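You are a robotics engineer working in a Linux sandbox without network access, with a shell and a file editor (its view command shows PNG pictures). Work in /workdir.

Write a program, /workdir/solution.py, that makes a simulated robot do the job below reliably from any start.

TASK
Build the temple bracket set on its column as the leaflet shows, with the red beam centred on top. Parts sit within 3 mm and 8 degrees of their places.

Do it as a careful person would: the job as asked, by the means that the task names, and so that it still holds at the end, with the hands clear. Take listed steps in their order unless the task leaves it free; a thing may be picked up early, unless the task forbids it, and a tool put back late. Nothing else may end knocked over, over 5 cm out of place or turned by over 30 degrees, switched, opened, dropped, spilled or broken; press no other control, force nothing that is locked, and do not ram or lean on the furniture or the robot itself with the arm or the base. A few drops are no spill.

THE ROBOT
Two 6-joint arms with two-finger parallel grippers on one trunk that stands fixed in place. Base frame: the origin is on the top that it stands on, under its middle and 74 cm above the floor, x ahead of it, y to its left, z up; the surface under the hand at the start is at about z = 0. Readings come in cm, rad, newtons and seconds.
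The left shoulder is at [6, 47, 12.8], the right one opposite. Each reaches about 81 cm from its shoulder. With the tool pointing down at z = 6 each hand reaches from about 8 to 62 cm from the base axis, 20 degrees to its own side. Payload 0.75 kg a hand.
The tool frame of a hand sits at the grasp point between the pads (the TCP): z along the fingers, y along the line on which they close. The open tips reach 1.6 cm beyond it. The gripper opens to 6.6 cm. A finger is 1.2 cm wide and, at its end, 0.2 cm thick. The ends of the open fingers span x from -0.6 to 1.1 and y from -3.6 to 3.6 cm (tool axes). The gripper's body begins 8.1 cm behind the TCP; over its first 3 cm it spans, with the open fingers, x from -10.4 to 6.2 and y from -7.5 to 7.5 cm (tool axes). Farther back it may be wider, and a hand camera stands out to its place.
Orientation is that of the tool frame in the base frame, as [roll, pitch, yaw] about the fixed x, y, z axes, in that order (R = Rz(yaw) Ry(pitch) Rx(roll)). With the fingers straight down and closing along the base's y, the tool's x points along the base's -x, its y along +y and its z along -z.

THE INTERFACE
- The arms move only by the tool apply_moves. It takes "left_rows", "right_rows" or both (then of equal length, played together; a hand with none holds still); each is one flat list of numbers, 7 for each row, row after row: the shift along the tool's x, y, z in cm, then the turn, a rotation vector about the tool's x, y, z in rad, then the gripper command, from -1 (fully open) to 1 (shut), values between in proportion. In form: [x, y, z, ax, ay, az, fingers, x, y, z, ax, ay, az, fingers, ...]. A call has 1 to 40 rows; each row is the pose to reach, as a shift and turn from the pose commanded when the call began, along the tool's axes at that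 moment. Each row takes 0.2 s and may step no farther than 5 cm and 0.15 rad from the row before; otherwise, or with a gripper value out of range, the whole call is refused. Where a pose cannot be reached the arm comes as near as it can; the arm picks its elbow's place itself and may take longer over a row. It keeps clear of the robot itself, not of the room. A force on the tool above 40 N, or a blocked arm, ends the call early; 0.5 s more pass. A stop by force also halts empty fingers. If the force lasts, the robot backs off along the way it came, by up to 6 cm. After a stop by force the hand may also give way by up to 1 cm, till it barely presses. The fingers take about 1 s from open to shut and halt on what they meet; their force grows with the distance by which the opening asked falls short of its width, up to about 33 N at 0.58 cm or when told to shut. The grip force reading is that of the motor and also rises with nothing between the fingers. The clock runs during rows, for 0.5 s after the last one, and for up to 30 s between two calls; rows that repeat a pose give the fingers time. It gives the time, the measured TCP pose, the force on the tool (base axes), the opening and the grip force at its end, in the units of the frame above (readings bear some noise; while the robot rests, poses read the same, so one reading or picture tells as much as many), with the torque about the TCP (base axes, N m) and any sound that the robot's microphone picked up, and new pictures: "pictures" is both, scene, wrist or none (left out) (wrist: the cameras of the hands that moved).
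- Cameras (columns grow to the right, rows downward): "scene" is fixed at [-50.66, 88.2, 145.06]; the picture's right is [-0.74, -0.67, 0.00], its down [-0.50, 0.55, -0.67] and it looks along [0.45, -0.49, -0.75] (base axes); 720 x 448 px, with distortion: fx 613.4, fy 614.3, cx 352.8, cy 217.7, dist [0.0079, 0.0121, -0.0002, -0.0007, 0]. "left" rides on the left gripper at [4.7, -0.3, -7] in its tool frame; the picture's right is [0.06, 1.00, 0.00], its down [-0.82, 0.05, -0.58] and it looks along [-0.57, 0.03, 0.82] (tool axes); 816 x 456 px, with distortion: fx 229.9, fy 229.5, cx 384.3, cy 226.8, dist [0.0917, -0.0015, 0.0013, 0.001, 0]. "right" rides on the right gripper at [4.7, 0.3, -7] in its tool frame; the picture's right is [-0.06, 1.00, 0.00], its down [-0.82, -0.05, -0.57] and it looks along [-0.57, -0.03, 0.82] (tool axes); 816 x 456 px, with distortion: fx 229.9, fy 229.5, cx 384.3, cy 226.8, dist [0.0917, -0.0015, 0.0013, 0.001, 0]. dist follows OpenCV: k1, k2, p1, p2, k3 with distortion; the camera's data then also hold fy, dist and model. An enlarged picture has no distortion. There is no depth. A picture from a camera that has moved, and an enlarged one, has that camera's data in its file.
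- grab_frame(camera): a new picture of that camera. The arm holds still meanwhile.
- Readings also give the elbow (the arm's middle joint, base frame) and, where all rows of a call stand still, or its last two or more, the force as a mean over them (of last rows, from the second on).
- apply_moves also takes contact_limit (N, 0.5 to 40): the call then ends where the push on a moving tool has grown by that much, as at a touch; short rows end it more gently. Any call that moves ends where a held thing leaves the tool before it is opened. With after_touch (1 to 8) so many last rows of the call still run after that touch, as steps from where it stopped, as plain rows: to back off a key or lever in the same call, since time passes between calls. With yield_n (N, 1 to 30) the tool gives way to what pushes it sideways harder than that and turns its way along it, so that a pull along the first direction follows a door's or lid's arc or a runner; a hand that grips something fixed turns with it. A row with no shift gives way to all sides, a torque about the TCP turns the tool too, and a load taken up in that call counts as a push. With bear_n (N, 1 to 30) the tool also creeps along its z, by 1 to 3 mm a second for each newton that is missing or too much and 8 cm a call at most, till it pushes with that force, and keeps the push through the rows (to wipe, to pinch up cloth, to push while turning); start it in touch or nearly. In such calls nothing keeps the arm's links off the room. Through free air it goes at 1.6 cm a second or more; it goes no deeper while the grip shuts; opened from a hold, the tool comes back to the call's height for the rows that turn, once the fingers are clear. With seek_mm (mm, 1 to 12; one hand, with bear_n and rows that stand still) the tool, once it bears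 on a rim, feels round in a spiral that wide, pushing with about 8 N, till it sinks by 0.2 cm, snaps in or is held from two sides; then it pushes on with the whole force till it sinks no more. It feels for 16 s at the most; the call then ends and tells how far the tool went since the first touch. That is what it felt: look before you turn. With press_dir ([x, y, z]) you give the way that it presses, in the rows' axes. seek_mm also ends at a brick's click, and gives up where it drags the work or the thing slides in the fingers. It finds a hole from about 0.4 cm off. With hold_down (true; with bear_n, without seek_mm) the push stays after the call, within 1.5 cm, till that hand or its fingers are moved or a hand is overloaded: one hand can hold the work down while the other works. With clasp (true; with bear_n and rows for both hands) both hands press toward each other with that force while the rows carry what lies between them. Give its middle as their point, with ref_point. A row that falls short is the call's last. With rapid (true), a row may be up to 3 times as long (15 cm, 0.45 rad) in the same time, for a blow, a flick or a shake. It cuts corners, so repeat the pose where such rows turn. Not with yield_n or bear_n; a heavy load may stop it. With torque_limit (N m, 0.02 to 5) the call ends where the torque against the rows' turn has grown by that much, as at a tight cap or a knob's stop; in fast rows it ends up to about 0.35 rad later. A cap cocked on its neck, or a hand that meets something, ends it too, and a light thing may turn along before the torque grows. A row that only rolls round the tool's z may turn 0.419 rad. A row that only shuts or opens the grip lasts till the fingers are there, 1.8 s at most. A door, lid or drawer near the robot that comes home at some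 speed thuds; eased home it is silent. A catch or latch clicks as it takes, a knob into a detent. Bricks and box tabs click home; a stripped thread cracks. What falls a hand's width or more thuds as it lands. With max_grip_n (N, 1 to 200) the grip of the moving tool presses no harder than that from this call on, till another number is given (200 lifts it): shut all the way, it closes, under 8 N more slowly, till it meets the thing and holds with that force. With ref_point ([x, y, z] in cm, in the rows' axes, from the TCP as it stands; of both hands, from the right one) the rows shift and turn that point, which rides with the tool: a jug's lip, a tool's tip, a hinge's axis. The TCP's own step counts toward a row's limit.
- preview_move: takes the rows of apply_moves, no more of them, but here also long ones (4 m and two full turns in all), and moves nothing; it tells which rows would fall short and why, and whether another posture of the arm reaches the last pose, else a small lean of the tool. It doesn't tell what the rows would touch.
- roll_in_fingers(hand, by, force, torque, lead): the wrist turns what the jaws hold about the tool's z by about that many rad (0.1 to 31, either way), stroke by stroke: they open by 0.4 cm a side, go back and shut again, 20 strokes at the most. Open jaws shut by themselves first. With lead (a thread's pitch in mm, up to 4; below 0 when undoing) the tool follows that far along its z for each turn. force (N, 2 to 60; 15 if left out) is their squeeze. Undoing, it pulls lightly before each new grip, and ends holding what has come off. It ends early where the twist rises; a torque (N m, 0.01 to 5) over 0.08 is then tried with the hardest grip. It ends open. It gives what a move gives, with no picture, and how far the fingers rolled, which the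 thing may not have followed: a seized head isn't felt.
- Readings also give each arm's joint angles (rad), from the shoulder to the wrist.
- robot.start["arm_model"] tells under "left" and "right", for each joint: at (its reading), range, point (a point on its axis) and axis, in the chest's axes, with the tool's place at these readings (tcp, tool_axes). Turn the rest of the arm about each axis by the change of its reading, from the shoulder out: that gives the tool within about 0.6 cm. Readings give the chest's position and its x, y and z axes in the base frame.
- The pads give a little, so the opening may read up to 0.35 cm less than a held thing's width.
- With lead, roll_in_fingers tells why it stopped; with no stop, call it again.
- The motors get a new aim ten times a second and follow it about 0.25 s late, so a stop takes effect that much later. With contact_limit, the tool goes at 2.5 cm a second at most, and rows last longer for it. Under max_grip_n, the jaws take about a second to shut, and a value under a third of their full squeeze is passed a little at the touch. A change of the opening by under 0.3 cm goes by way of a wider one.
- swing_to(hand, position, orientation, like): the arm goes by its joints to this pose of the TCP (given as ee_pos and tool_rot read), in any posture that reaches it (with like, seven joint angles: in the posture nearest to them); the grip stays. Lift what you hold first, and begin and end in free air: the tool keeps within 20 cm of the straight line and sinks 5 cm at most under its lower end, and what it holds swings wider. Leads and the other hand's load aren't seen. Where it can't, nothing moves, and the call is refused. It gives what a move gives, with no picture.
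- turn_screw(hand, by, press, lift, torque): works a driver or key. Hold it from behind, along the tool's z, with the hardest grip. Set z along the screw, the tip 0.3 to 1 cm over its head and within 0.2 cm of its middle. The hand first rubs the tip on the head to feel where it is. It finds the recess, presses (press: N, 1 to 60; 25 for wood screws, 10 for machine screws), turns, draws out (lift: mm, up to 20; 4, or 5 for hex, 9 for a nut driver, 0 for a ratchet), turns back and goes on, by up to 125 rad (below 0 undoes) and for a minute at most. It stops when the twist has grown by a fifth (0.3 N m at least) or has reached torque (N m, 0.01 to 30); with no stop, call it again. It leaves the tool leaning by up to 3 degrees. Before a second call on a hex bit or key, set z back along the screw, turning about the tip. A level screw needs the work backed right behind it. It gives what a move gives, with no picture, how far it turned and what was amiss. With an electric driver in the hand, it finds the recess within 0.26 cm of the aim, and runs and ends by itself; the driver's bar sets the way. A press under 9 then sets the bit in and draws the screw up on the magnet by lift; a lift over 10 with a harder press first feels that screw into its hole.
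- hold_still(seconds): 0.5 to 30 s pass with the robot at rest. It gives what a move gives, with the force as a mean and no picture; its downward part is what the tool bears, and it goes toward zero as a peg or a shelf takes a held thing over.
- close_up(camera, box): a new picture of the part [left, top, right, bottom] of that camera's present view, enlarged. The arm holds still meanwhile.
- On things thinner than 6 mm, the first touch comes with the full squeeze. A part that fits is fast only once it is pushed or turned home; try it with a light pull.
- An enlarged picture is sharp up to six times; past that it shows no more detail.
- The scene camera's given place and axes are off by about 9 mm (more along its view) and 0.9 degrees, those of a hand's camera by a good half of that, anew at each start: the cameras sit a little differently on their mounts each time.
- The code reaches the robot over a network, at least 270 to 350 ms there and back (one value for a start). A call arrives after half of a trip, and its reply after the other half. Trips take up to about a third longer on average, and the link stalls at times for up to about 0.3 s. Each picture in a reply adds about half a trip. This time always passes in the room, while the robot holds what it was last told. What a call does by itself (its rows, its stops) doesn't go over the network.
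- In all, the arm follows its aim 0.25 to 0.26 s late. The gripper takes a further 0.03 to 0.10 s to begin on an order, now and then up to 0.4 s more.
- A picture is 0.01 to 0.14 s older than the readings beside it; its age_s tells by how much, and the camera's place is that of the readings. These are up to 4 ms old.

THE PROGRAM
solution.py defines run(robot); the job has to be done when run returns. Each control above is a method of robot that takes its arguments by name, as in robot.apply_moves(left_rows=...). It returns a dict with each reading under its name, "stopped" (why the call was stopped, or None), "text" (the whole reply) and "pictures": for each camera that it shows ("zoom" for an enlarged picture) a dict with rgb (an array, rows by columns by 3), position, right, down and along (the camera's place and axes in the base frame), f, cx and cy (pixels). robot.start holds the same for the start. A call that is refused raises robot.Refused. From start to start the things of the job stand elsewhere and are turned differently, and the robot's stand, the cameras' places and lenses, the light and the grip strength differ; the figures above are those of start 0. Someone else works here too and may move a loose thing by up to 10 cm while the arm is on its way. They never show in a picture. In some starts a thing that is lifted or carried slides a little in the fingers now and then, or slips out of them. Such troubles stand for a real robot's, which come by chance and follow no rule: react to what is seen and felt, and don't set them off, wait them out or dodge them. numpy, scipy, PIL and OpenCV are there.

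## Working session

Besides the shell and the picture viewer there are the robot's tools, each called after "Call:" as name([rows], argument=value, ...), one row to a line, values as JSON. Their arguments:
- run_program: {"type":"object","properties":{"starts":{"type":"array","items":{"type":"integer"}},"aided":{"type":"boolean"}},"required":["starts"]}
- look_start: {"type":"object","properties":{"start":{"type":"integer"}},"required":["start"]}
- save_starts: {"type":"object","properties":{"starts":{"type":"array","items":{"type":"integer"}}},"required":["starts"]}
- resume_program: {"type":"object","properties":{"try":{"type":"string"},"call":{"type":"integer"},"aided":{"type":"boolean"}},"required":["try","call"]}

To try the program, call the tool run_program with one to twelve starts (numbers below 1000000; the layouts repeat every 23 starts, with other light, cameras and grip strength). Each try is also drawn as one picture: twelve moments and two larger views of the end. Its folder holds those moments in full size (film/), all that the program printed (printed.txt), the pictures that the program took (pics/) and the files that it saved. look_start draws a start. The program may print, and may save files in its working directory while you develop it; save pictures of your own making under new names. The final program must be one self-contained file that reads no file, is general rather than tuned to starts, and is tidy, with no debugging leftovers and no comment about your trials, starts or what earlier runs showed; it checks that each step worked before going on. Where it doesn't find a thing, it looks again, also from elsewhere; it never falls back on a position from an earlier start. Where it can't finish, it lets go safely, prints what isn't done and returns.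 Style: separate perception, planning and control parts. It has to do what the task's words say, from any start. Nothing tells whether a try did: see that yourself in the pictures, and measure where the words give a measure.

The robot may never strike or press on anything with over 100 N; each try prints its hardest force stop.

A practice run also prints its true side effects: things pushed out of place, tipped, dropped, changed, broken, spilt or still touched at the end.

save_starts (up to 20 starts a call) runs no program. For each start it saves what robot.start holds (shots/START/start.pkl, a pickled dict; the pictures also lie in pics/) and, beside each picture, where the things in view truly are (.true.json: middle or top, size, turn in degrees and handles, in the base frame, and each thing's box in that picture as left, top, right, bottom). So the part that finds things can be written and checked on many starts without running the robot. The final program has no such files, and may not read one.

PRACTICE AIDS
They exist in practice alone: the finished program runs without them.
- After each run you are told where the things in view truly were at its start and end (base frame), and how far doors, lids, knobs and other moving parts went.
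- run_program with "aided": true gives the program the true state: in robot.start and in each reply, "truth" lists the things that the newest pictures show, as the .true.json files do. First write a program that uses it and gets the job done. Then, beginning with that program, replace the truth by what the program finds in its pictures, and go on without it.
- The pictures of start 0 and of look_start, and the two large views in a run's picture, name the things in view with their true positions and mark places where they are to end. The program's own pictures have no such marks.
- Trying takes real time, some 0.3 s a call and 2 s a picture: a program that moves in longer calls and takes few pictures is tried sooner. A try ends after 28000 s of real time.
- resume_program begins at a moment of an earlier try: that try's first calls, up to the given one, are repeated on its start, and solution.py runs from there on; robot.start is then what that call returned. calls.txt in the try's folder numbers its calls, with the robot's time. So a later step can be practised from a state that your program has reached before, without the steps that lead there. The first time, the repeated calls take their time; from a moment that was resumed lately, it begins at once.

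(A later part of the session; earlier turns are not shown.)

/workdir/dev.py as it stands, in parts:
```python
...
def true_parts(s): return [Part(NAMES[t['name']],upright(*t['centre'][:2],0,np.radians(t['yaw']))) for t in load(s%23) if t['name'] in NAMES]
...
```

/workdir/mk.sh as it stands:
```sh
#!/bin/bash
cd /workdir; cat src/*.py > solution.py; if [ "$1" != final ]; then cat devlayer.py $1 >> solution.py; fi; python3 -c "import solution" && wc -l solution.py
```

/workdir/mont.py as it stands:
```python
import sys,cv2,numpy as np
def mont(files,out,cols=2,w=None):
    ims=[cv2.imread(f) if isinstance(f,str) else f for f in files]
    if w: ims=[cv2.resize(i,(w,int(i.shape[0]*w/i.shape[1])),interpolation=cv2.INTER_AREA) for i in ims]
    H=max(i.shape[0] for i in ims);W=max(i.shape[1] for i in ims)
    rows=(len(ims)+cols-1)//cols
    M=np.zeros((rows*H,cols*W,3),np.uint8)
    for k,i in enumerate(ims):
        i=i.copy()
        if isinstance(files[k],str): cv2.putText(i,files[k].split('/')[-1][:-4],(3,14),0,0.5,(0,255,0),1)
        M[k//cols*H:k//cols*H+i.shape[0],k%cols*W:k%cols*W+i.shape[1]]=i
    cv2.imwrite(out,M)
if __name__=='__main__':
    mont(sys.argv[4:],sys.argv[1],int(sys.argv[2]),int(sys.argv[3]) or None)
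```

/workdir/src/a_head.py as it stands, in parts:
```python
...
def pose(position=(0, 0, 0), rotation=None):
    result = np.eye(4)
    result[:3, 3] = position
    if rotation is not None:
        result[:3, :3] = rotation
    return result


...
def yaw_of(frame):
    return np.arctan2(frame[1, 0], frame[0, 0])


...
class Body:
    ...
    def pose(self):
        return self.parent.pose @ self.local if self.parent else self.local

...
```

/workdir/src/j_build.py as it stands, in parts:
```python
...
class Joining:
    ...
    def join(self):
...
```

```bash
cd /workdir && cat src/h_arm.py src/i_watch.py
```

```text
# ======================================================================
# Control: one arm
# ======================================================================


class Setback(Exception):
    """Something did not go as planned; the job goes on from what is seen then."""


def camera_pose(data):
    axes = np.array([data["right"], data["down"], data["along"]]).T
    return pose(data["position"], Rotation.from_matrix(axes).as_matrix())


def enlarged(robot, name, camera, box):
    reply = robot.close_up(camera=name, box=[float(edge) for edge in box])
    return Picture(reply["pictures"]["zoom"], camera)


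class Arm:
    """Moves one hand. It works in true poses, which pictures keep apart from the read ones.

    Friction holds each joint until its command leads by a certain angle, so commands are given
    that lead, and joints that are to stay are commanded to the middle of that dead band.
    """

    def __init__(self, robot, side):
        self.robot, self.side = robot, side
        self.command = self.reading = self.pose_in(robot.start)
        self.tool = Body(HAND_SHAPE, self.reading)
        lens = robot.start["pictures"][side]
        self.camera = Body(None, inverse(self.reading) @ camera_pose(lens), self.tool)
        self.full_view = Picture(lens, self.camera)
        self.fingers = [Body(shape, parent=self.tool) for shape in FINGERS.values()]
        self.width = FULL_OPENING
        self.slack = np.zeros(6)  # how far each joint's dead band lies off its model
        self.travelled = 100.0  # since the hand's pose was last seen
        self.errors_seen = []
        self.held = None
        self.take_in(robot.start)

    def pose_in(self, reply):
        angles = reply[f"{self.side}_tool_rot"]
        return pose(reply[f"{self.side}_ee_pos"], Rotation.from_euler("xyz", angles).as_matrix())

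    def take_in(self, reply):
        error, before = self.error, self.reading
        self.reading = self.pose_in(reply)
        self.tool.local = moved(self.reading, error)
        self.travelled += length(difference(self.reading, before) * (1, 1, 1, 15, 15, 15))
        self.opening = reply[f"{self.side}_opening"]
        for side, finger in zip(FINGERS, self.fingers):
            finger.local = pose((0, side * self.opening / 2, 0))

    @property
    def error(self):
        return difference(self.tool.local, self.reading)

    @property
    def joints(self):
        return joints_for(self.side, self.reading)

    @property
    def doubt(self):
        """The likely error of the hand's pose."""
        return np.repeat([min(0.05 + 0.025 * self.travelled, 0.6), min(0.004 + 0.0015 * self.travelled, 0.03)], 3)

    def confirm(self):
        """Notes that a picture has just shown where the hand is."""
        self.travelled = 0.0
        self.errors_seen.append((self.reading, self.error))

    def expect_error_at(self, target):
        """Takes on the error last seen in poses like this one."""
        if self.errors_seen:
            poses, errors = zip(*self.errors_seen)
            unlike = np.array([length(difference(target, seen) * (1, 1, 1, 8, 8, 3)) for seen in poses])
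            weights = np.exp((unlike.min() - unlike) / 4) * np.linspace(0.1, 1, len(poses))
            self.tool.local = moved(self.reading, np.average(errors, axis=0, weights=weights))

    def reading_for(self, target):
        return moved(target, -self.error)

    def bodies(self):
        return [self.tool, *self.fingers, *link_bodies(self.side, self.joints)]

    def outline_points(self):
        points = [finger_points(max(self.opening, self.width)), HAND_POINTS]
        if self.held:
            points.append(carry(self.held.local, grid(zip(self.held.shape.low, self.held.shape.high), 3.3)))
        return np.concatenate(points)

    def grasp(self):
        return Grasp(inverse(self.held.local), self.opening, 0, True)

    def holds_sideways(self):
        return abs(self.held.local[1, 2]) > 0.7

    def look(self, top=0.0, bottom=0.66):
        """A picture of a band of the hand camera's view."""
        width, height = self.full_view.size
        half = (bottom - top) * width / 2
        middle = np.clip(self.full_view.centre[0], half, width - half)
        return enlarged(self.robot, self.side, self.camera,
                        [middle - half, top * height, middle + half, bottom * height])

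    def lead(self, joints, way):
        """How far the command must lead each joint to move it that way, or to leave it (way 0)."""
        reach = UPPER_ARM * np.sin(joints[1] + BEND) + FOREARM * np.sin(joints[1] + joints[2])
        band = np.array([2.7, max(0.42 * reach, 9), 7, 4.3, 4.7, 3]) / 1000
        return self.slack + band * (way - np.array([0, 0.9, 0, 0, 0, 0]))

    def send(self, commands):
        grip = 1 - 2 * self.width / FULL_OPENING
        for first in range(0, len(commands), 40):
            batch = commands[first:first + 40]
            rows = [float(value) for command in batch for value in (*offset_from(command, self.command), grip)]
            reply = self.robot.apply_moves(**{f"{self.side}_rows": rows})
            self.command = batch[-1]
            self.take_in(reply)
            if reply["stopped"]:
                self.command, self.slack = self.reading, np.zeros(6)
                raise Setback(f"the {self.side} arm was stopped: {reply['stopped']}")
            if "out of reach" in reply["text"]:
                self.anchor(reply)

    def anchor(self, reply):
        """After rows that fell short the commanded pose is unknown; this sets it to the read one."""
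        self.command = self.reading
        self.take_in(self.robot.swing_to(hand=self.side, position=reply[f"{self.side}_ee_pos"],
                                         orientation=reply[f"{self.side}_tool_rot"],
                                         like=reply[f"{self.side}_joint angles"]))

    def learn_slack(self, before, way, gain):
        lag = joints_for(self.side, self.command) - self.joints
        surprise = lag - self.lead(self.joints, way)
        followed = ((self.joints - before) * way > 0.002) | (surprise * way > 0)
        self.slack += np.clip(gain * surprise * followed, -0.02 * gain ** 2, 0.02 * gain ** 2)

    def follow(self, path, pace):
        """Goes along rows of joint angles at the given number of cm a row."""
        aims = [joints_for(self.side, self.command)]
        for start, end in zip(path, path[1:]):
            way = np.clip((end - start) / 0.002, -1, 1)
            aims += [start + self.lead(start, way), end + self.lead(end, way)]
        commands = [self.command]
        for leg in (aims[:2], aims[1:]):
            poses = links(self.side, densify(np.array(leg), 0.006))[2]
            for here, following in zip(poses, poses[1:]):
                step = difference(following, commands[-1])
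                if length(step[:3]) > pace or length(step[3:]) > 0.14:
                    commands.append(here)
            commands.append(poses[-1])
        self.send(commands[1:])
        self.learn_slack(path[-2], way, 0.6)

    def slide_to(self, target, pace=1.5):
        """Moves the hand straight to a pose."""
        step = difference(self.reading_for(target), self.reading)
        shares = np.linspace(0, 1, int(length(step[:3]) / 3) + 2)
        path = [joints_for(self.side, moved(self.reading, share * step)) for share in shares]
        if np.abs(np.diff(path, axis=0)).max() > 1.5:
            raise Setback(f"the {self.side} wrist is at its limit")
        self.follow(np.maximum(path, (-4, -4, BEND + 0.12, -4, -4, -4)), pace)

    def travel_to(self, target, obstacles):
        self.expect_error_at(target)
        path = find_path(self, joints_for(self.side, self.reading_for(target)), obstacles)
        if path is None:
            raise Setback(f"no free way for the {self.side} arm")
        self.follow(path, 4.5)
        if length(target[:3, 3] - self.tool.pose[:3, 3]) > 2.5:
            raise Setback(f"the {self.side} arm fell short")

    def nudge(self, target, point, tolerance):
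        """A fine move of a point that rides on the hand. Each joint that moves lands a little
        at random, so only those move that do more good than harm."""
        joints = self.joints
        there = carry(target @ inverse(self.tool.pose), point)
        wanted = np.r_[there - point, difference(target, self.tool.pose)[3:]] / tolerance
        anchor = pose(carry(inverse(self.tool.pose), point))
        poses = links(self.side, np.r_[[joints], joints + 1e-4 * np.eye(6)])[2] @ anchor
        effect = np.array([difference(other, poses[0]) / tolerance for other in poses[1:]]).T / 1e-4
        scatter = ((effect * (0.0008, 0.0015, 0.0015, 0.0015, 0.0015, 0.002)) ** 2).sum(0)
        options = []
        for chosen in itertools.product((0, 1), repeat=6):
            turn = np.linalg.solve((effect * chosen).T @ (effect * chosen) + 300 * np.eye(6), (effect * chosen).T @ wanted)
            options.append((((effect @ turn - wanted) ** 2).sum() + 300 * turn @ turn + scatter @ chosen, turn))
        turn = min(options, key=lambda option: option[0])[1]
        aims = np.array([joints_for(self.side, self.command), joints + turn + self.lead(joints, np.sign(turn))])
        self.send(list(links(self.side, densify(aims, 0.03)[1:])[2]))
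        self.learn_slack(joints, np.sign(turn), 0.3)

    def set_fingers(self, width):
        self.width = min(width, FULL_OPENING)
        self.send([self.command])


# ======================================================================
# Perception: keeping track of the bench
# ======================================================================

NEEDED = {kind: sum(step.kind is kind for step in STEPS) for kind in KINDS}
BENCH_LOW, BENCH_HIGH = np.array([0.0, -84.0]), np.array([76.0, 42.0])

# Likely errors along and about a part's own axes.
UNKNOWN_SEAT = np.array([0.25, 0.12, 0.45, 0.04, 0.06, 0.05])
SIDE_VIEW = np.array([0.6, 0.6, 0.3, 0.012, 0.012, 0.05])
TILTED = np.array([0.2, 0.2, 0.2, 0.03, 0.03, 0.02])

# How far a held part is likely to shift about the pads, and how far it may slip, in the tool's axes.
IN_GRIP = np.array([0.06, 0.04, 0.05, 0.012, 0.025, 0.012])
SLIPPED = np.array([0.5, 0.1, 0.4, 0.03, 0.15, 0.04])


def play_of(kind):
    """How far a part can shift once it is built in."""
    if kind is LARGE_BLOCK:
        return np.array([0.03, 0.03, 0.01, 0.006, 0.006, 0.02])
    if kind is SMALL_BLOCK:
        return np.array([0.03, 0.03, 0.015, 0.006, 0.006, 0.04])
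    return np.array([0.08, 0.04, 0.015, 0.008, 0.008, 0.012])


class Bench:
    """What stands where, as the cameras show it."""

    def __init__(self, robot, arms):
        self.robot, self.arms = robot, arms
        lens = robot.start["pictures"]["scene"]
        self.scene = Body(None, camera_pose(lens))
        self.scene_view = Picture(lens, self.scene)
        self.loose, self.built, self.room = [], [], []
        self.left_end = 10.0
        self.side_camera = None  # the scene camera, swinging about the column

    def fixed(self):
        """What must not be touched. Left of the kit, the bench is taken to be full of other things."""
        self.left_end = max([self.left_end] + [carry(part.pose, part.shape.corners)[:, 1].max() for part in self.loose])
        return [TABLE, MAST, *BERTHS, Body(CLUTTER, pose((0, self.left_end, 0))), *self.room, *self.built]

    def unbuilt(self):
        return [kind for kind in KINDS if any(step.kind is kind for step in STEPS[len(self.built):])]

    def missing(self):
        present = [part.kind for part in self.loose + self.built + [arm.held for arm in self.arms if arm.held]]
        return [kind for kind in KINDS if present.count(kind) < NEEDED[kind]]

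    def scene_picture(self, points, camera=None):
        pixels = np.clip(self.scene_view.project(np.array(points)), 0, self.scene_view.size)
        return enlarged(self.robot, "scene", camera or self.scene, [*pixels.min(0), *pixels.max(0)])

    def robot_bodies(self):
        return [MAST, *BASES, *(body for arm in self.arms for body in arm.bodies())]

    def survey(self):
        """Finds the loose parts anew with the scene camera."""
        found = {}
        for first in np.linspace(BENCH_LOW[1], BENCH_HIGH[1] - 42, 4):
            picture = self.scene_picture(cuboid((BENCH_LOW[0], BENCH_HIGH[0]), (first, first + 42), [0]))
            low, high = (BENCH_LOW[0], first - 8), (BENCH_HIGH[0], first + 50)
            found |= find_parts(picture, self.unbuilt(), low, high, covers=self.robot_bodies() + self.built)
        for part in distinct(found, 0.65):
            self.adopt(part)

    def adopt(self, part):
        if part.kind in self.missing() and not any(overlap(part, other) for other in self.loose + self.built):
            self.loose.append(part)

    def measure_room(self):
        picture = self.scene_picture(cuboid((20, 75), (-90, 30), [0]))
        outermost = min(carry(part.pose, part.shape.corners)[:, 1].min() for part in self.loose + self.built)
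        leaflet = find_leaflet(picture)
        behind = Body(block((0, 30), (-150, 150), (-1, 150)), pose((leaflet.pose[0, 3] + 19.5, 0, 0)))
        self.room = [find_wall(picture, 1, min(outermost - 1.5, SHOULDER["right"][1] - 9), -95, (20, 70)),
                     leaflet, behind]

    def recentre(self, arm):
        """Shifts all that the scene camera has placed so that it agrees with an arm's readings."""
        shift = -arm.error[:3] * (1, 1, 0)
        for body in [self.scene, arm.tool, *self.loose]:
            body.local = shifted(body.local, shift)
        arm.errors_seen.clear()
        arm.confirm()

    def calibrate(self, arm):
        """Finds where the hand's camera sits, from the outline of the fingers."""
        freedom = {arm.camera: np.array([0.3, 0.3, 0.5, 0.005, 0.005, 0.005])}
        matches = best_fit([arm.look(0.2, 0.75)], arm.fingers, freedom, tries=40, enough=1)
        return all(match.holds(0.75) for match in matches.values())

    def scan(self, arm, centre, radius, reach=2.5, sought=None):
        """Looks for parts around a place with a hand's camera. Those that lie within reach of where
        they were known to be tell where the hand is. A sought part that is not there is given up."""
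        picture = arm.look(0, 0.75)
        covers = arm.fingers + self.built
        doubt = np.array([0, 0, 0.6, 0.04, 0.04, 0])
        found = find_parts(picture, self.unbuilt(), centre[:2] - radius, centre[:2] + radius, doubt, covers,
                           [sought] if sought else [])
        known = {part: old for part in found for old in self.loose if part.kind is old.kind and apart(part, old) < reach}
        parts = distinct({part: sureness + 0.25 * (part in known) for part, sureness in found.items()}, 0.8)
        if parts:
            freedom = {part: in_own_axes(part.pose, SLIDE) for part in parts}
            freedom[arm.tool] = np.array([0.05, 0.05, 0.5, 0.035, 0.035, 0.005])
            matches = best_fit([picture], parts, freedom, covers, tries=4)
            parts = [part for part in parts if matches[part].holds()]
        pairs = {}
        for part, old in sorted(itertools.product(parts, self.loose), key=lambda pair: apart(*pair)):
            if part.kind is old.kind and apart(part, old) < reach and part not in pairs and old not in pairs.values():
                pairs[part] = old
        unmoved = {part: old for part, old in pairs.items() if length(turn_between(part, old)[:2]) < 0.1}
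        if unmoved:
            register([arm.tool, *parts], unmoved)
            arm.confirm()
        if sought and sought not in pairs.values():
            self.loose.remove(sought)
        for part, old in pairs.items():
            old.local = nearest_alike(old.kind, part.pose, old.pose)
        for part in parts:
            self.adopt(part)
        return bool(pairs)

    def sight(self, arm, part):
        """Finds the hand's pose over a part that it is about to take."""
        if part.rides_on(self.built[0]):
            return self.sight_structure(arm, part, play_of(part.kind), UNKNOWN_SEAT)
        others = [other for other in self.loose if other is not part and apart(other, part) < 14]
        picture, covers, before = arm.look(), self.robot_bodies() + self.built, arm.tool.local
        doubt = arm.doubt * (2 if part.parent else 1)
        best_fit([picture], [part], {arm.tool: doubt}, covers, 8)
        if fit([picture], [part], {arm.tool: doubt / 2}, covers + others)[part].holds():
            arm.confirm()
            return True
        arm.tool.local = before
        return False

    def sight_held(self, arm):
        """Finds the held part's pose in the hand."""
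        part = arm.held
        play, wide_play = grip_plays(part)
        return settle([arm.look()], [part], {part: play}, {part: (wide_play, [part])}, arm.fingers)[part].holds(0.5)

    def side_picture(self, bodies):
        """A picture of the structure from the scene camera, whose pose is fitted to the bodies."""
        column = self.built[0].pose
        if not self.side_camera:
            self.side_camera = Body(None, self.scene.local)
            self.side_camera.attach(Body(None, column))
        picture = self.scene_picture(carry(column, round_taper([(9, 0), (13, 21)])), self.side_camera)
        pivot = self.side_camera.parent
        settle([picture], bodies, {pivot: SIDE_VIEW / 6}, {pivot: (SIDE_VIEW, self.built)}, self.robot_bodies())
        return picture

    def sight_structure(self, arm, part, play, wide_play):
        """Finds the hand's pose at the structure, and that of a part on or over it.
        The hand's camera alone will do for a held block; all else is seen from the side as well."""
        bodies, pictures, covers = [*self.built, part], [arm.look()], arm.fingers
        freedom = {arm.tool: arm.doubt, **{old: play_of(old.kind) for old in self.built[1:]}, part: play}
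        before = {node: node.local for node in freedom}
        matches = settle(pictures, bodies, freedom, {arm.tool: (np.maximum(arm.doubt, TILTED), self.built)}, covers)
        if not overall([matches[old] for old in self.built]).holds(0.55):
            restore(before)
            return False
        if part is not arm.held or part.kind.material != WOOD:
            pictures.append(self.side_picture(bodies))
            freedom[self.side_camera.parent] = SIDE_VIEW / 6
            covers = self.robot_bodies()
        freedom[arm.tool] = np.minimum(arm.doubt, TILTED / 3)
        matches = settle(pictures, bodies, freedom, {part: (wide_play, [part])}, covers)
        arm.confirm()
        return matches[part].holds(0.5)

    def find_structure(self):
        """Finds the structure with the scene camera, in case it has been moved."""
        column, covers = self.built[0], self.robot_bodies()
        picture, before = self.scene_picture(carry(column.pose, round_taper([(19, 0), (22, 20)]))), column.local
        matches = settle([picture], self.built, {column: 2 * SLIDE}, {}, covers)
        for _ in range(150):
            if overall(matches.values()).holds(0.7, 40):
                break
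            column.local = before @ upright(*RANDOM.uniform(-11, 11, 2), 0, RANDOM.normal(0, 0.3))
            fit([picture], self.built, {column: 4 * SLIDE}, covers)
            matches = fit([picture], self.built, {column: SLIDE}, covers)
        if not overall(matches.values()).holds(0.7, 40) or length(difference(column.local, before) * (1, 1, 1, 8, 8, 8)) < 1:
            column.local = before
        else:
            self.side_camera = None


def grip_plays(part):
    """How far a held part is likely to have shifted, and how far it may have slipped."""
    lengthwise = np.array([0.2 * (part.kind is BEAM), 0, 0, 0, 0, 0])  # its ends are out of sight when it is taken
    return in_own_axes(part.local, IN_GRIP) + lengthwise, in_own_axes(part.local, SLIPPED)


def apart(first, second):
    return length((first.middle - second.middle)[:2])


def turn_between(first, second):
    return difference(second.pose, nearest_alike(first.kind, first.pose, second.pose))[3:]


def register(bodies, pairs):
    """Turns and shifts bodies together so that the new poses in the pairs agree with the old ones."""
    turns = np.array([turn_between(new, old)[2] for new, old in pairs.items()])
    turns = turns[np.abs(turns) < 0.15]
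    change = upright(0, 0, 0, np.median(turns) if turns.size else 0)
    change[:2, 3] = np.median([old.middle - carry(change, new.middle) for new, old in pairs.items()], axis=0)[:2]
    for body in bodies:
        body.local = change @ body.local
```

```bash
cd /workdir && cat src/j_build.py
```

```text
# ======================================================================
# Control: the job
# ======================================================================

REST = {"left": pose((34, 44, 26), DOWN), "right": pose((32, -42, 27), DOWN)}
LOOKOUTS = {"left": [(20, 26), (42, 26), (45, 12), (22, 8)],
            "right": [(20, -12), (42, -14), (24, -30), (45, -32), (45, -46), (28, -46)]}

MOST_ACTIONS, MOST_SETBACKS = 36, 10  # for one step


def outlook(side, x, y, height):
    """A pose that looks down on a place, leaning outward as far as the reach demands."""
    heading = np.arctan2(y - SHOULDER[side][1], x - SHOULDER[side][0])
    for lean in np.arange(0, 1.0, 0.1):
        tool = pose((x, y, 0), rot_z(heading) @ rot_y(-lean) @ DOWN) @ pose((0, 0, -height / np.cos(lean)))
        if stretch(side, tool) < 57:
            break
    return tool


def within_reach(arm, tool):
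    """The pose, drawn in toward the shoulder if the arm cannot stretch so far."""
    inward = (SHOULDER[arm.side] - tool[:3, 3]) * (1, 1, 0)
    for _ in range(60):
        tool = shifted(tool, 0.3 * inward / length(inward) * (stretch(arm.side, arm.reading_for(tool)) > 59.7))
    return tool


class Joining:
    """Guides a held part into its seat by sight."""

    # Offsets from the seat at which the part is tried in turn.
    probes = [(0, 0), (0, 0), (0.07, 0), (-0.07, 0), (0, 0.07), (0, -0.07)]
    precision = np.array([0.07, 0.07])

    def __init__(self, bench, arm, step, choice):
        self.bench, self.arm, self.step, self.choice = bench, arm, step, choice
        self.part = arm.held
        self.span = np.clip(self.part.shape.high[0], 2.5, 6)
        self.tolerance = np.r_[0.02, 0.02, 0.06, np.array([0.06, 0.06, 0.025]) / self.span]
        self.truing = False

    def seat(self):
        built = self.bench.built
        frame = built[0].pose @ self.step.place if self.truing else seat_of(self.step, built)
        return alike_poses(self.step.kind, frame)[self.choice]

    def offset(self):
        return offset_from(self.part.pose, self.seat())

    def height(self):
        return self.offset()[2]

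    def pitch(self, height):
        return 0.0

    def above(self, height, probe=(0, 0)):
        return self.seat() @ pose((*probe, height), rot_y(self.pitch(height))) @ inverse(self.part.local)

    def observe(self):
        if not self.bench.sight_structure(self.arm, self.part, *grip_plays(self.part)):
            self.bench.find_structure()
            raise Setback(f"the {self.part.kind.name} and its seat do not show clearly")

    def nudge(self, height, probe=(0, 0)):
        self.arm.nudge(self.above(height, probe), self.part.pose[:3, 3], self.tolerance)
        self.observe()

    def line_up(self, probe):
        self.arm.slide_to(self.above(self.step.entry + 1.1, probe))
        self.observe()
        for attempt in range(8):
            self.nudge(self.step.entry + 0.35, probe)
            offset = self.offset()
            miss = np.abs(offset[:2] - probe) + (0, self.span * abs(offset[5]) / 3)
            if (miss < self.precision + 0.008 * attempt).all():
                break

    def sink(self, height, enough, probe=(0, 0)):
        """Aims at a height. Tells whether the part has come down far enough."""
        for farther in (0, 0.12, 0.18):
            if self.height() >= enough:
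                self.nudge(height - farther, probe)
        return self.height() < enough

    def enter(self, probe):
        self.line_up(probe)
        return self.sink(self.step.entry - 0.35, self.step.entry - 0.28, probe)

    def lower(self):
        hitches = 0
        while self.height() > 0.25 and hitches < 2:
            before = self.height()
            self.nudge(max(before - 0.55, 0.12))
            hitches += self.height() > before - 0.15
        return self.height() < 0.45

    def true_up(self):
        """Brings a seated long part into line with the column; the parts below follow within their play."""
        self.truing = True
        for allowed in np.arange(0.08, 0.15, 0.012):
            along, aside, _, _, _, turn = np.abs(self.offset())
            if max(1.3 * along, aside + 0.7 * self.part.shape.high[0] * turn) > allowed or self.height() > 0.35:
                self.nudge(0.12)

    def join(self):
        self.observe()
        for probe in self.probes:
            if self.enter(probe) and self.lower():
                if self.part.kind.material != WOOD:
                    self.true_up()
                return
            self.arm.slide_to(shifted(self.arm.tool.pose, (self.step.entry + 1.2 - self.height()) * UP))
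            self.observe()
        raise Setback(f"the {self.part.kind.name} does not go in")


class Lapping(Joining):
    """Joins a black arm to a reddish one. Their notches fit too closely to meet by sight alone.

    So the black arm first enters the notch below with its full section, which lines the two up.
    Tilted a little, it then slides lengthwise until the lower cheek of its own notch catches.
    """

    probes = [(0, 0), (0, 0), (-0.1, 0.08), (-0.1, -0.08)]
    precision = np.array([0.15, 0.1])

    def toward_hand(self):
        return np.sign(carry(inverse(self.part.local), PAD)[0])

    def pitch(self, height):
        return 0.075 * self.toward_hand() * ramp(height, 0.2, 1.0)

    def enter(self, probe):
        way = self.toward_hand()
        notch = offset_from(self.bench.built[self.step.along[0]].pose, self.seat())[1]
        beside = (0.45 * way, notch + probe[1])
        self.line_up(beside)
        return (self.sink(2.1, 2.3, beside) and self.sink(1.6, 1.8, (0.35 * way, 0))
                and self.sink(1.25, 1.38, (0.22 * way, 0)) and self.sink(0.95, 1.05, ((probe[0] - 0.08) * way, 0)))


class Builder:
    def __init__(self, robot):
        self.troubles = (Setback, robot.Refused)
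        self.arms = [Arm(robot, side) for side in SIDES]
        self.bench = Bench(robot, self.arms)
        self.unsettled = None  # a part left on the structure that is not known to be in its place
        self.move = None  # by which the held part was taken

    # ---- getting about

    def obstacles(self, arm):
        other = next(other for other in self.arms if other is not arm)
        return self.bench.fixed() + self.bench.loose + other.bodies() + [*filter(None, (other.held, self.unsettled))]

    def park(self, *arms):
        for arm in arms:
            if length(difference(arm.tool.pose, REST[arm.side]) * (1, 1, 1, 10, 10, 10)) > 4:
                arm.travel_to(REST[arm.side], self.obstacles(arm))

    def go(self, arm, target):
        self.park(*(other for other in self.arms if other is not arm and not other.held))
        arm.expect_error_at(target)
        arm.travel_to(within_reach(arm, target), self.obstacles(arm))

    def withdraw(self, arm, rise):
        raised, back = way_out(arm.tool.pose, rise)
        arm.slide_to(within_reach(arm, raised))
        if not arm.held:
            arm.width = FULL_OPENING
        arm.slide_to(within_reach(arm, back), 3)

    def nearest_arm(self, point):
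        return min(self.arms, key=lambda arm: length(point[:2] - SHOULDER[arm.side][:2]))

    def holder(self):
        return next((arm for arm in self.arms if arm.held), None)

    # ---- finding things

    def begin(self):
        """Finds the cameras, the room and the parts."""
        bench = self.bench
        for arm in self.arms:
            self.park(arm)
            if not bench.calibrate(arm):
                raise Setback(f"the {arm.side} camera does not show the fingers clearly")
        bench.survey()
        bench.measure_room()
        for column in [part for part in bench.loose if part.kind is COLUMN]:
            arm = self.nearest_arm(column.middle)
            self.go(arm, outlook(arm.side, *column.middle[:2], 19))
            if bench.scan(arm, column.middle, 20, 7):
                bench.recentre(arm)
                bench.measure_room()
        self.search()
        bench.built = [part for part in bench.loose if part.kind is COLUMN]
        bench.loose.remove(*bench.built)

    def search(self):
        """Looks for missing parts with the hands' cameras."""
        for arm in self.arms:
            for x, y in LOOKOUTS[arm.side]:
                if self.bench.missing():
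                    near_structure = any(length(part.middle[:2] - (x, y)) < 18 for part in self.bench.built[1:])
                    self.go(arm, outlook(arm.side, x, y, 26 if near_structure else 20))
                    self.bench.scan(arm, np.array([x, y]), 22)
        for kind in self.bench.missing():
            raise Setback(f"a {kind.name} is not to be seen")

    def look_around(self):
        self.park(*self.arms)
        self.bench.survey()
        self.search()

    # ---- handling parts

    def planner(self, step):
        return Planner(self.arms, self.bench.fixed(), self.bench.loose, step, seat_of(step, self.bench.built))

    def take(self, move):
        arm, part, giver = move.arm, move.part, self.holder()
        if move.cost >= HOPELESS:
            raise Setback(f"the {part.kind.name} cannot be taken")
        planned = part.pose
        arm.width = FULL_OPENING
        self.go(arm, way_out(planned @ move.tool, 2.6)[1])
        if part.parent:
            self.require_sight(arm, part)
        else:
            self.bench.scan(arm, planned[:3, 3], 18, sought=part)
            if part not in self.bench.loose or length(difference(part.pose, planned) * (1, 1, 1, 8, 8, 8)) > 2:
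                raise Setback(f"the {part.kind.name} is not where it was")
        self.straddle(move)
        self.close_on(move)
        if giver:
            giver.held = None
            giver.set_fingers(FULL_OPENING)
        self.withdraw(giver or arm, 2.6)

    def require_sight(self, arm, part):
        if not self.bench.sight(arm, part):
            raise Setback(f"the {part.kind.name} does not show under the hand")

    def straddle(self, move):
        """Brings the open fingers around the part, by sight."""
        arm, part = move.arm, move.part
        arm.width = min(move.grasp.width + 1.5, FULL_OPENING)
        arm.slide_to(way_out(part.pose @ move.tool, 2.6)[0], 2.5)
        self.require_sight(arm, part)
        arm.slide_to(way_out(part.pose @ move.tool, 0.15)[0])
        for _ in range(4):
            self.require_sight(arm, part)
            grip = carry(arm.tool.pose, PAD)
            miss = np.abs(carry(part.pose @ move.tool, PAD) - grip).max()
            if 0.1 < miss < 1.5:
                arm.nudge(part.pose @ move.tool, grip, np.array([0.04, 0.04, 0.06, 0.02, 0.02, 0.015]))
            if miss < 0.3:
                return
        raise Setback(f"the hand does not get around the {part.kind.name}")

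    def close_on(self, move):
        arm, part = move.arm, move.part
        seen = inverse(arm.tool.pose) @ part.pose
        arm.set_fingers(0)
        if abs(arm.opening - move.grasp.width + 0.05) > 0.35:
            arm.set_fingers(move.grasp.width + 1.5)
            raise Setback(f"the fingers did not close squarely on the {part.kind.name}")
        slip = difference(seen @ move.tool @ pose(PAD), pose(PAD)) * (1, 0, 1, 0, 1, 0)
        if part in self.bench.loose:
            self.bench.loose.remove(part)
        part.attach(arm.tool)
        part.expected = part.local = moved(pose(PAD), slip) @ pose(-PAD) @ inverse(move.grasp.tool)
        arm.held, self.unsettled, self.move = part, None, move

    def require_held(self, arm):
        if not self.bench.sight_held(arm):
            raise Setback(f"the {arm.held.kind.name} does not show in the hand")

    def let_go(self, arm):
        part, arm.held = arm.held, None
        part.attach(None)
        arm.set_fingers(arm.opening + 0.9)
        return part

    def best_alike(self, arm, frame, obstacles):
        """Which of the alike poses at a place the held part is best brought to."""
        arm.expect_error_at(frame @ inverse(arm.held.local))
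        costs = place_costs(arm, arm.held.kind, frame, [arm.grasp()], obstacles, 2)
        return costs.argmin()

    def set_down(self, arm, spot):
        part = arm.held
        if spot is None:
            raise Setback(f"there is no place to set the {part.kind.name} down")
        spot = alike_poses(part.kind, spot)[self.best_alike(arm, spot, self.bench.fixed() + self.bench.loose)]
        self.go(arm, shifted(spot, 5.5 * UP) @ inverse(part.local))
        self.bench.sight_held(arm)
        arm.slide_to(shifted(spot, 1.2 * UP) @ inverse(part.local), 2)
        arm.slide_to(shifted(spot, -0.4 * UP) @ inverse(part.local), 0.6)
        self.let_go(arm)
        part.local = spot if fallen(spot) else upright(*part.pose[:2, 3], 0, yaw_of(part.pose))
        self.bench.loose.append(part)
        self.withdraw(arm, 2.6)
        if tilt_of(spot) > 0.05:
            self.bench.scan(arm, part.middle, 12, sought=part)

    def hand_over(self, giver, step):
        """Rights a long part by passing it to the other hand."""
        frame, move = self.planner(step).handover(giver)
        if move.cost < HOPELESS:
            self.go(giver, frame @ inverse(giver.held.local))
            self.require_held(giver)
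        self.take(move)

    # ---- building

    def insert(self, arm, step):
        bench = self.bench
        choice = self.best_alike(arm, seat_of(step, bench.built), bench.fixed())
        joining = (Lapping if step.kind.material == BLACK else Joining)(bench, arm, step, choice)
        self.go(arm, joining.above(step.entry + 3.2))
        joining.join()
        offset = joining.offset()
        part = self.unsettled = self.let_go(arm)
        part.local = joining.seat() @ upright(*offset[:2], 0, offset[5])
        part.attach(bench.built[step.base])
        self.withdraw(arm, 2)
        self.inspect(arm, step)

    def inspect(self, arm, step):
        """Checks that the part just left on the structure sits in its place."""
        part, bench = self.unsettled, self.bench
        if not bench.sight_structure(arm, part, 2 * play_of(part.kind), UNKNOWN_SEAT):
            self.unsettled = None
            raise Setback(f"the {part.kind.name} does not show on the structure")
        seat = seat_of(step, bench.built)
        offset = offset_from(nearest_alike(part.kind, part.pose, seat), seat)
        if (np.abs(offset) > (0.2, 0.2, 0.25, 0.08, 0.08, 0.12)).any():
            raise Setback(f"the {part.kind.name} does not sit right")
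        part.expected = part.local = inverse(part.parent.pose) @ seat @ upright(*offset[:2], 0, offset[5])
        bench.built.append(part)
        self.unsettled = None

    def advance(self, step, setbacks):
        """Does the next thing that the step needs."""
        bench, arm = self.bench, self.holder()
        if step.kind is COLUMN:
            self.begin()
        elif arm:
            self.move.uses += 1
            if self.move.uses == 1 and self.move.spot is not None:
                self.set_down(arm, self.move.spot)
            elif self.move.uses <= 2 and self.move.spot is None and self.move.grasp.builds:
                self.insert(arm, step)
            elif self.move.uses <= 3 and arm.holds_sideways():
                self.hand_over(arm, step)
            else:
                self.set_down(arm, self.planner(step).spot_for_held(arm))
        elif bench.missing() and not self.unsettled:
            self.look_around()
        else:
            parts = [self.unsettled] if self.unsettled else [part for part in bench.loose if part.kind is step.kind]
            self.take(self.planner(step).plan(parts, 1.5 * max(setbacks - 1, 0)))

    def get_clear(self):
        """After a setback: notes a part that has slipped out, and backs the hands off whatever they are near."""
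        for arm in sorted(self.arms, key=lambda arm: arm.held is not None):
            if arm.held:
                arm.set_fingers(0)
                if arm.opening < min(self.move.grasp.width - 0.6, 2):
                    arm.held = None
            if clearance(carry(arm.tool.pose, arm.outline_points()), self.obstacles(arm)).min() < 1.5:
                self.withdraw(arm, 3)
            if not arm.held:
                arm.width = FULL_OPENING

    def attempt(self, action, *arguments):
        try:
            action(*arguments)
        except self.troubles as trouble:
            print(f"Setback: {trouble}")
            return False
        return True

    def build(self):
        for number, step in enumerate(STEPS):
            setbacks = 0
            for _ in range(MOST_ACTIONS):
                if len(self.bench.built) == number and setbacks < MOST_SETBACKS:
                    if not self.attempt(self.advance, step, setbacks):
                        setbacks += 1
                        self.attempt(self.get_clear)
            if len(self.bench.built) == number:
                print("Not done: " + ", ".join(later.kind.name for later in STEPS[number:]))
                if arm := self.holder():
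                    self.attempt(self.set_down, arm, self.planner(step).spot_for_held(arm))
                break
        for arm in self.arms:
            self.attempt(self.park, arm)


def run(robot):
    Builder(robot).build()
```

```bash
cd /workdir && cat t_plan.py devlayer.py ed.py; ls exp runs
```

```text
from dev import *
R=pickle.load(open('rooms.pkl','rb'))
class Fake:
    def __init__(s,n): s.start=pickle.load(open(f'shots/{n}/start.pkl','rb'))
def desc(m):
    g=m.grasp.tool;lean=np.degrees(np.arcsin(g[2,0]));roll=np.degrees(length(difference(m.tool,g)[3:]))
    return '%s%s%.0f'%(m.arm.side[0].upper(),'>' if m.spot is not None else ':',m.cost)+('/%.0f'%lean if abs(lean)>1 else '')+('r%.0f'%roll if roll>1 else '')+('e' if m.part.kind is SMALL_BLOCK and abs(g[0,1])>.5 else '')
for s in map(int,sys.argv[1:]):
    arms=[Arm(Fake(s),side) for side in SIDES];P=true_parts(s);built=[P[0]];loose=P[1:];assert P[0].kind is COLUMN
    w,b,l=R[s];w=w.copy();w[1,3]=min(w[1,3],-59)
    half=22;stand=Body(Shape([Solid([(back,y,z) for back,z in[(0,0),(16,26.5),(19.5,0)] for y in(-half,half)])]),l)
    fixed=[TABLE,MAST,*BERTHS,Body(block((0,30),(-150,150),(-1,150)),w),stand,Body(block((0,30),(-150,150),(-1,150)),pose((l[0,3]+19.5,0,0)))]
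    fixed.append(Body(CLUTTER,pose((0,max([10]+[carry(p.pose,p.shape.corners)[:,1].max() for p in loose]),0))))
    o=[];t=time.process_time()
    for step in STEPS[1:]:
        seat=seat_of(step,built)
        for k in range(3):
            m=Planner(arms,fixed+built,loose,step,seat).plan([p for p in loose if p.kind is step.kind],0)
            o.append(desc(m))
            if m.spot is None: break
            m.part.local=m.spot
        loose.remove(m.part);m.part.local=seat;built.append(m.part);o.append('|')
    print(s,'%.0fs'%(time.process_time()-t),' '.join(o),flush=True)


# ---------------- dev layer (never in the final program) ----------------
import pickle, time, traceback, io, os
_L=open('log.txt','w');_S={'t':0,'n':0,'fits':[],'calls':0,'pics':[],'B':None}
def _log(*a): _L.write('%6.1f c%d '%(_S['t'],_S['calls'])+' '.join(map(str,a))+'\n');_L.flush()
def _v(v): return '['+' '.join('%.2f'%x for x in v[:3])+'|'+' '.join('%.1f'%np.degrees(x) for x in v[3:])+']'
def _nm(b): return ''.join(w[0] for w in b.kind.name.split()) if hasattr(b,'kind') else 'x'
_SH={id(o):(n,) for n,o in list(globals().items()) if isinstance(o,(Shape,Kind)) or (isinstance(o,type) and o.__module__==Body.__module__)}
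_SH.update({id(k.shape):('KINDS',i) for i,k in enumerate(KINDS)});_SH.update({id(v):('FINGERS',k) for k,v in FINGERS.items()})
class _P(pickle.Pickler):
    def persistent_id(s,o):
        if id(o) in _SH: return _SH[id(o)]
        if isinstance(o,np.ndarray) and o.size>100000: return ('rgb',)
        if isinstance(o,_Robot): return ('robot',)
def _dump(o):
    b=io.BytesIO();_P(b).dump(o);return b.getvalue()
class _Robot:
    def __init__(s,r): s.r=r;s.start=r.start;s.Refused=r.Refused
    def __getattr__(s,n):
        def f(**k):
            r=getattr(s.r,n)(**k);_S['calls']+=1;_S['t']=r.get('t',_S['t'])
            if r.get('stopped') or 'ound' in r['text']: _log('REPLY',r.get('stopped'),[l for l in r['text'].split('\n') if 'ound' in l])
            if r.get('truth'): _S['truth']=r['truth']
            return r
        return f
def _wrap(owner,name,after=None,before=None):
    f=owner[name] if isinstance(owner,dict) else getattr(owner,name)
    def g(*a,**k):
        if before: before(*a,**k)
        r=f(*a,**k)
        if after: after(r,*a,**k)
        return r
    owner.__setitem__(name,g) if isinstance(owner,dict) else setattr(owner,name,g)
def _pic(r,robot,name,*a): r.number=_S['n'];r.name=name;_S['n']+=1
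_wrap(globals(),'enlarged',_pic)
def _bf0(*a,**k): _S['pre']=_dump((a,k));_S['t0']=time.process_time()
def _bf1(r,*a,**k):
    _log(' fit%d'%len(_S['fits']),'p',*[p.number for p in a[0]],' '.join('%s %d:%.2f'%(_nm(b),m.samples,m.border) for b,m in r.items() if m.samples or b is a[1][-1]),'%.1fs'%(time.process_time()-_S['t0']))
    _S['fits'].append((_S['pre'],_dump((a,k))))
_wrap(globals(),'best_fit',_bf1,_bf0)
def _fp(r,*a,**k):
    _log(' find%d'%len(_S['pics']),'p',a[0].number,'; '.join('%s %.2f (%.1f %.1f %.0f t%.0f)'%(_nm(p),s,*p.pose[:2,3],np.degrees(yaw_of(p.pose)),np.degrees(tilt_of(p.pose))) for p in distinct(r,.55) for s in [r[p]]));_S['pics'].append(_dump((a,k,r)))
_wrap(globals(),'find_parts',_fp)
def _ss(r,s,arm,part,*a,**k):
    st=STEPS[min(len(s.built),len(STEPS)-1)];seat=seat_of(st,s.built)
    o=min((offset_from(part.pose,f) for f in alike_poses(part.kind,seat)),key=lambda o:abs(o[5]))
    _log('   off',_v(o),'err',_v(arm.error),*(('slip',_v(difference(part.local,part.expected))) if arm.held else ()))
_wrap(Bench,'sight_structure',_ss)
_wrap(Bench,'sight',lambda r,s,arm,part:_log('   sight',r,'tool',_v(offset_from(arm.tool.pose,part.pose@_S['move'].tool)),'err',_v(arm.error)))
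_wrap(Bench,'measure_room',lambda r,s:_log('room',[b.pose[:2,3].round(1).tolist() for b in s.room[:3]],len(s.room)))
def _tk(s,m):
    _S['move']=m;g=m.grasp.tool
    _log('TAKE',m.arm.side,_nm(m.part),m.part.pose[:3,3].round(1),'cost %.1f lean %.0f roll %.0f at'%(m.cost,np.degrees(np.arcsin(g[2,0])),np.degrees(length(difference(m.tool,g)[3:]))),carry(g,PAD).round(1),'spot',None if m.spot is None else m.spot[:2,3])
_wrap(Builder,'take',lambda r,s,m:_log('  opening',m.arm.opening),_tk)
_wrap(Builder,'insert',None,lambda s,arm,step,*a:_log('INSERT',STEPS.index(step),arm.side))
_wrap(Builder,'set_down',None,lambda s,arm,*a:_log('SETDOWN',arm.side))
_wrap(Builder,'inspect',lambda r,s,arm,step:_log('INSPECT',STEPS.index(step),True,_v(offset_from(s.bench.built[-1].pose,s.bench.built[0].pose@step.place))))
_wrap(Builder,'hand_over',None,lambda s,arm,*a:_log('HANDOVER',arm.side))
_wrap(Arm,'anchor',None,lambda s,r:_log('ANCHOR',[l for l in r['text'].split('\n') if 'of reach' in l]))
_wrap(Builder,'advance',None,lambda s,*a:_S.setdefault('states',{}).__setitem__(_S['calls'],_dump(s)))
def _ls(s,before,way,gain):
    _S.setdefault('moves',[]).append(dict(c=_S['calls'],side=s.side,before=before,after=s.joints,cmd=joints_for(s.side,s.command),way=way,lead=s.lead(s.joints,way),slack=s.slack.copy(),nudge=gain<.5))
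_wrap(Arm,'learn_slack',None,_ls)
_wrap(Arm,'confirm',lambda r,s:_S.setdefault('seen',[]).append(dict(c=_S['calls'],side=s.side,joints=s.joints,err=s.error,held=bool(s.held))))
_wrap(Setback,'__init__',None,lambda s,*a:_log('SETBACK',*a))
_run=run
def run(robot):
    try: _run(_Robot(robot))
    except Exception: _log(traceback.format_exc());print(traceback.format_exc()[-900:])
    finally:
        _log('END cpu %.0f'%time.process_time());pickle.dump({k:_S.get(k) for k in('fits','pics','states','moves','seen')},open('dev.pkl','wb'))
import glob
def rep(f,a,b,n=1):
    f=glob.glob(f'/workdir/src/{f}_*.py')[0] if len(f)==1 else f
    s=open(f).read();assert s.count(a)>=1,('missing',f,a[:60]);assert n!=1 or s.count(a)==1,('many',f,a[:60]);open(f,'w').write(s.replace(a,b))
def sec(f,a,z,b):
    """replace from a up to (not including) z; z=None: to the end"""
    f=glob.glob(f'/workdir/src/{f}_*.py')[0] if len(f)==1 else f
    s=open(f).read();assert s.count(a)==1,('start',s.count(a),a[:60]);i=s.index(a);j=len(s) if z is None else s.index(z,i+1);open(f,'w').write(s[:i]+b+s[j:])
exp:
base.py
e1.py
e2.py
e3.py
e4.py
e5.py
prev.py
short.py
stop3.py

runs:
003_start6
004_start6
004_start7
005_start7
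006_start7
007_start0
007_start1
007_start12
007_start2
007_start4
007_start8
008_start13
008_start5
009_start13
009_start2
010_start13
010_start2
011_start13
011_start2
012_start0
012_start13
012_start19
012_start20
012_start3
012_start8
013_start3
014_start3
```

```bash
cd /workdir && export OMP_NUM_THREADS=1 OPENBLAS_NUM_THREADS=1 && ./mk.sh && (python3 t_plan.py 4 10 & python3 t_plan.py 15 3; wait); cat dev.py; python3 - <<'E'
from dev import *
for s in (4,10,15,3):
    print(s,[(''.join(w[0] for w in p.kind.name.split()),p.pose[:2,3].round(0).tolist(),round(np.degrees(yaw_of(p.pose)))) for p in true_parts(s)])
E
```

```text
2209 solution.py
15 5s R:0/-20 | L:4/-40 | L>3 R:0 | R:5/-10 | R:6/-10 | R:7/-10 | R:10/-10 | L:3/-30 | L>3 R:0 | R:10/-10 | R:10/-10 | L:100/-10 | R:0/10 |
4 6s R:0/-30 | L>5/20 R:0 | L>4/10 R:0 | R:3/-20 | R:4/-20 | R:7/-10 | R:10/-10 | L>4/10 R:0 | R:0 | R:10/-10 | R:16/-40r10 | R:112/-20 | R:0 |
10 5s R:0/-20 | R:0/-10 | L>3 R:0 | R:3/-20 | R:4/-10 | R:6 | R:8/-10 | R:4/40 | L>3/10 R:0 | R:10/-10 | R:10/-10 | L:102/-40 | R:3/-20 |
3 6s R:0/-20 | L:1/20 | R:0 | R:2/-20 | R:2 | R:7/-10 | R:10/-20 | L:2/20 | R:10/30r10 | R:10/-20 | R:10 | R>13/10e L:0/-20 | R:0/10 |
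"""dev helpers: loads the production sources"""
import glob,json,pickle,time,sys,os
for _f in sorted(glob.glob('/workdir/src/*.py')): exec(compile(open(_f).read(),_f,'exec'))
from mont import mont
from plot_layouts import load
np.set_printoptions(precision=2,suppress=True,linewidth=170)
NAMES={'stone-footed column':COLUMN,'large bearing block':LARGE_BLOCK,'small bearing block':SMALL_BLOCK,'short reddish arm':SHORT_REDDISH,'short black arm':SHORT_BLACK,'long reddish arm':LONG_REDDISH,'long black arm':LONG_BLACK,'eave beam':BEAM}
def true_parts(s): return [Part(NAMES[t['name']],upright(*t['centre'][:2],0,np.radians(t['yaw']))) for t in load(s%23) if t['name'] in NAMES]
def campose(p): return pose(p['position'],Rotation.from_matrix(np.array([p['right'],p['down'],p['along']]).T).as_matrix())
def loaddata(f):
    d=json.load(open(f[:-3]+'json'));d['rgb']=cv2.imread(f)[...,::-1];return d
def loadpic(f):
    d=loaddata(f);return Picture(d,Body(None,campose(d)))
def draw(pic,bodies,covers=(),k=1,spacing=4,gamma=.75):
    im=np.ascontiguousarray((255*(pic.rgb[...,::-1]/255.)**gamma).astype(np.uint8))
    im=cv2.resize(im,None,fx=k,fy=k,interpolation=cv2.INTER_CUBIC)
    if bodies:
        o=Outline(pic,bodies,spacing,covers);off,w=o.candidates(5);ok=(w*(abs(off)<1.5)).max(1)>.15
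        for p,c,g in zip((o.pixels+.5)*k-.5,o.contrast,ok): cv2.circle(im,(int(p[0]*16),int(p[1]*16)),13,((0,255,0) if c else (255,160,0)) if g else ((255,0,255) if c else (200,0,0)),-1,cv2.LINE_AA,4)
    return im
import io
class _U(pickle.Unpickler):
    def persistent_load(s,p):
        if p[0] in('rgb','robot'): return None
        o=globals()[p[0]]
        return o if len(p)==1 else (o[p[1]].shape if p[0]=='KINDS' else o[p[1]])
    def find_class(s,m,n): return globals()[n] if n in globals() and not m.startswith(('numpy','scipy','builtins')) else super().find_class(m,n)
class Run:
    def __init__(s,name):
        s.dir=glob.glob(f'/workdir/runs/{name}')[0];s.D=pickle.load(open(s.dir+'/dev.pkl','rb'))
        s.files=sorted(glob.glob(s.dir+'/pics/*zoom.png'),key=lambda f:int(os.path.basename(f).split('_')[0]))
    def fill(s,p): p.rgb=cv2.imread(s.files[p.number])[...,::-1].astype(np.float32);return p
    def fit(s,i,post=1):
        a,k=_U(io.BytesIO(s.D['fits'][i][post])).load();[s.fill(p) for p in a[0]];return a,k
    def find(s,i):
        a,k,r=_U(io.BytesIO(s.D['pics'][i])).load();s.fill(a[0]);return a,k,r
    def state(s,c): return _U(io.BytesIO(s.D['states'][c])).load()
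4 [('c', [40.0, -16.0], -106), ('lb', [32.0, 3.0], -106), ('sra', [62.0, 10.0], -48), ('sba', [28.0, 21.0], 146), ('lra', [47.0, 5.0], -83), ('lba', [25.0, -7.0], -94), ('sb', [46.0, -27.0], 173), ('sb', [40.0, -34.0], -36), ('sb', [28.0, -36.0], 139), ('sb', [26.0, -44.0], 146), ('sb', [38.0, -28.0], -33), ('sb', [20.0, -38.0], 140), ('sb', [14.0, -60.0], 55), ('rb', [40.0, -52.0], -76)]
10 [('c', [38.0, -16.0], -54), ('lb', [30.0, 1.0], 159), ('sra', [18.0, 5.0], 64), ('sba', [32.0, 13.0], 89), ('lra', [38.0, 18.0], 80), ('lba', [45.0, 6.0], -93), ('sb', [26.0, -40.0], 38), ('sb', [29.0, -31.0], -127), ('sb', [44.0, -30.0], -120), ('sb', [19.0, -42.0], -60), ('sb', [26.0, -12.0], 171), ('sb', [20.0, -24.0], 60), ('sb', [48.0, -48.0], 16), ('rb', [31.0, -55.0], 166)]
15 [('c', [35.0, -7.0], -66), ('lb', [19.0, 10.0], -50), ('sra', [16.0, 21.0], 135), ('sba', [35.0, 28.0], -108), ('lra', [43.0, 15.0], -95), ('lba', [49.0, 20.0], 96), ('sb', [17.0, -13.0], 76), ('sb', [15.0, -38.0], -151), ('sb', [30.0, -45.0], 146), ('sb', [18.0, -22.0], -58), ('sb', [30.0, -39.0], -9), ('sb', [36.0, -23.0], 109), ('sb', [45.0, -20.0], 34), ('rb', [48.0, -37.0], -99)]
3 [('c', [37.0, -5.0], -86), ('lb', [24.0, -8.0], -108), ('sra', [16.0, 20.0], -40), ('sba', [17.0, 1.0], -164), ('lra', [37.0, 24.0], 103), ('lba', [48.0, -2.0], -99), ('sb', [34.0, -29.0], -25), ('sb', [42.0, -16.0], -8), ('sb', [34.0, -24.0], 174), ('sb', [21.0, -46.0], -70), ('sb', [22.0, -20.0], 118), ('sb', [31.0, -16.0], -93), ('sb', [42.0, -48.0], -99), ('rb', [48.0, -33.0], -92)]
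```

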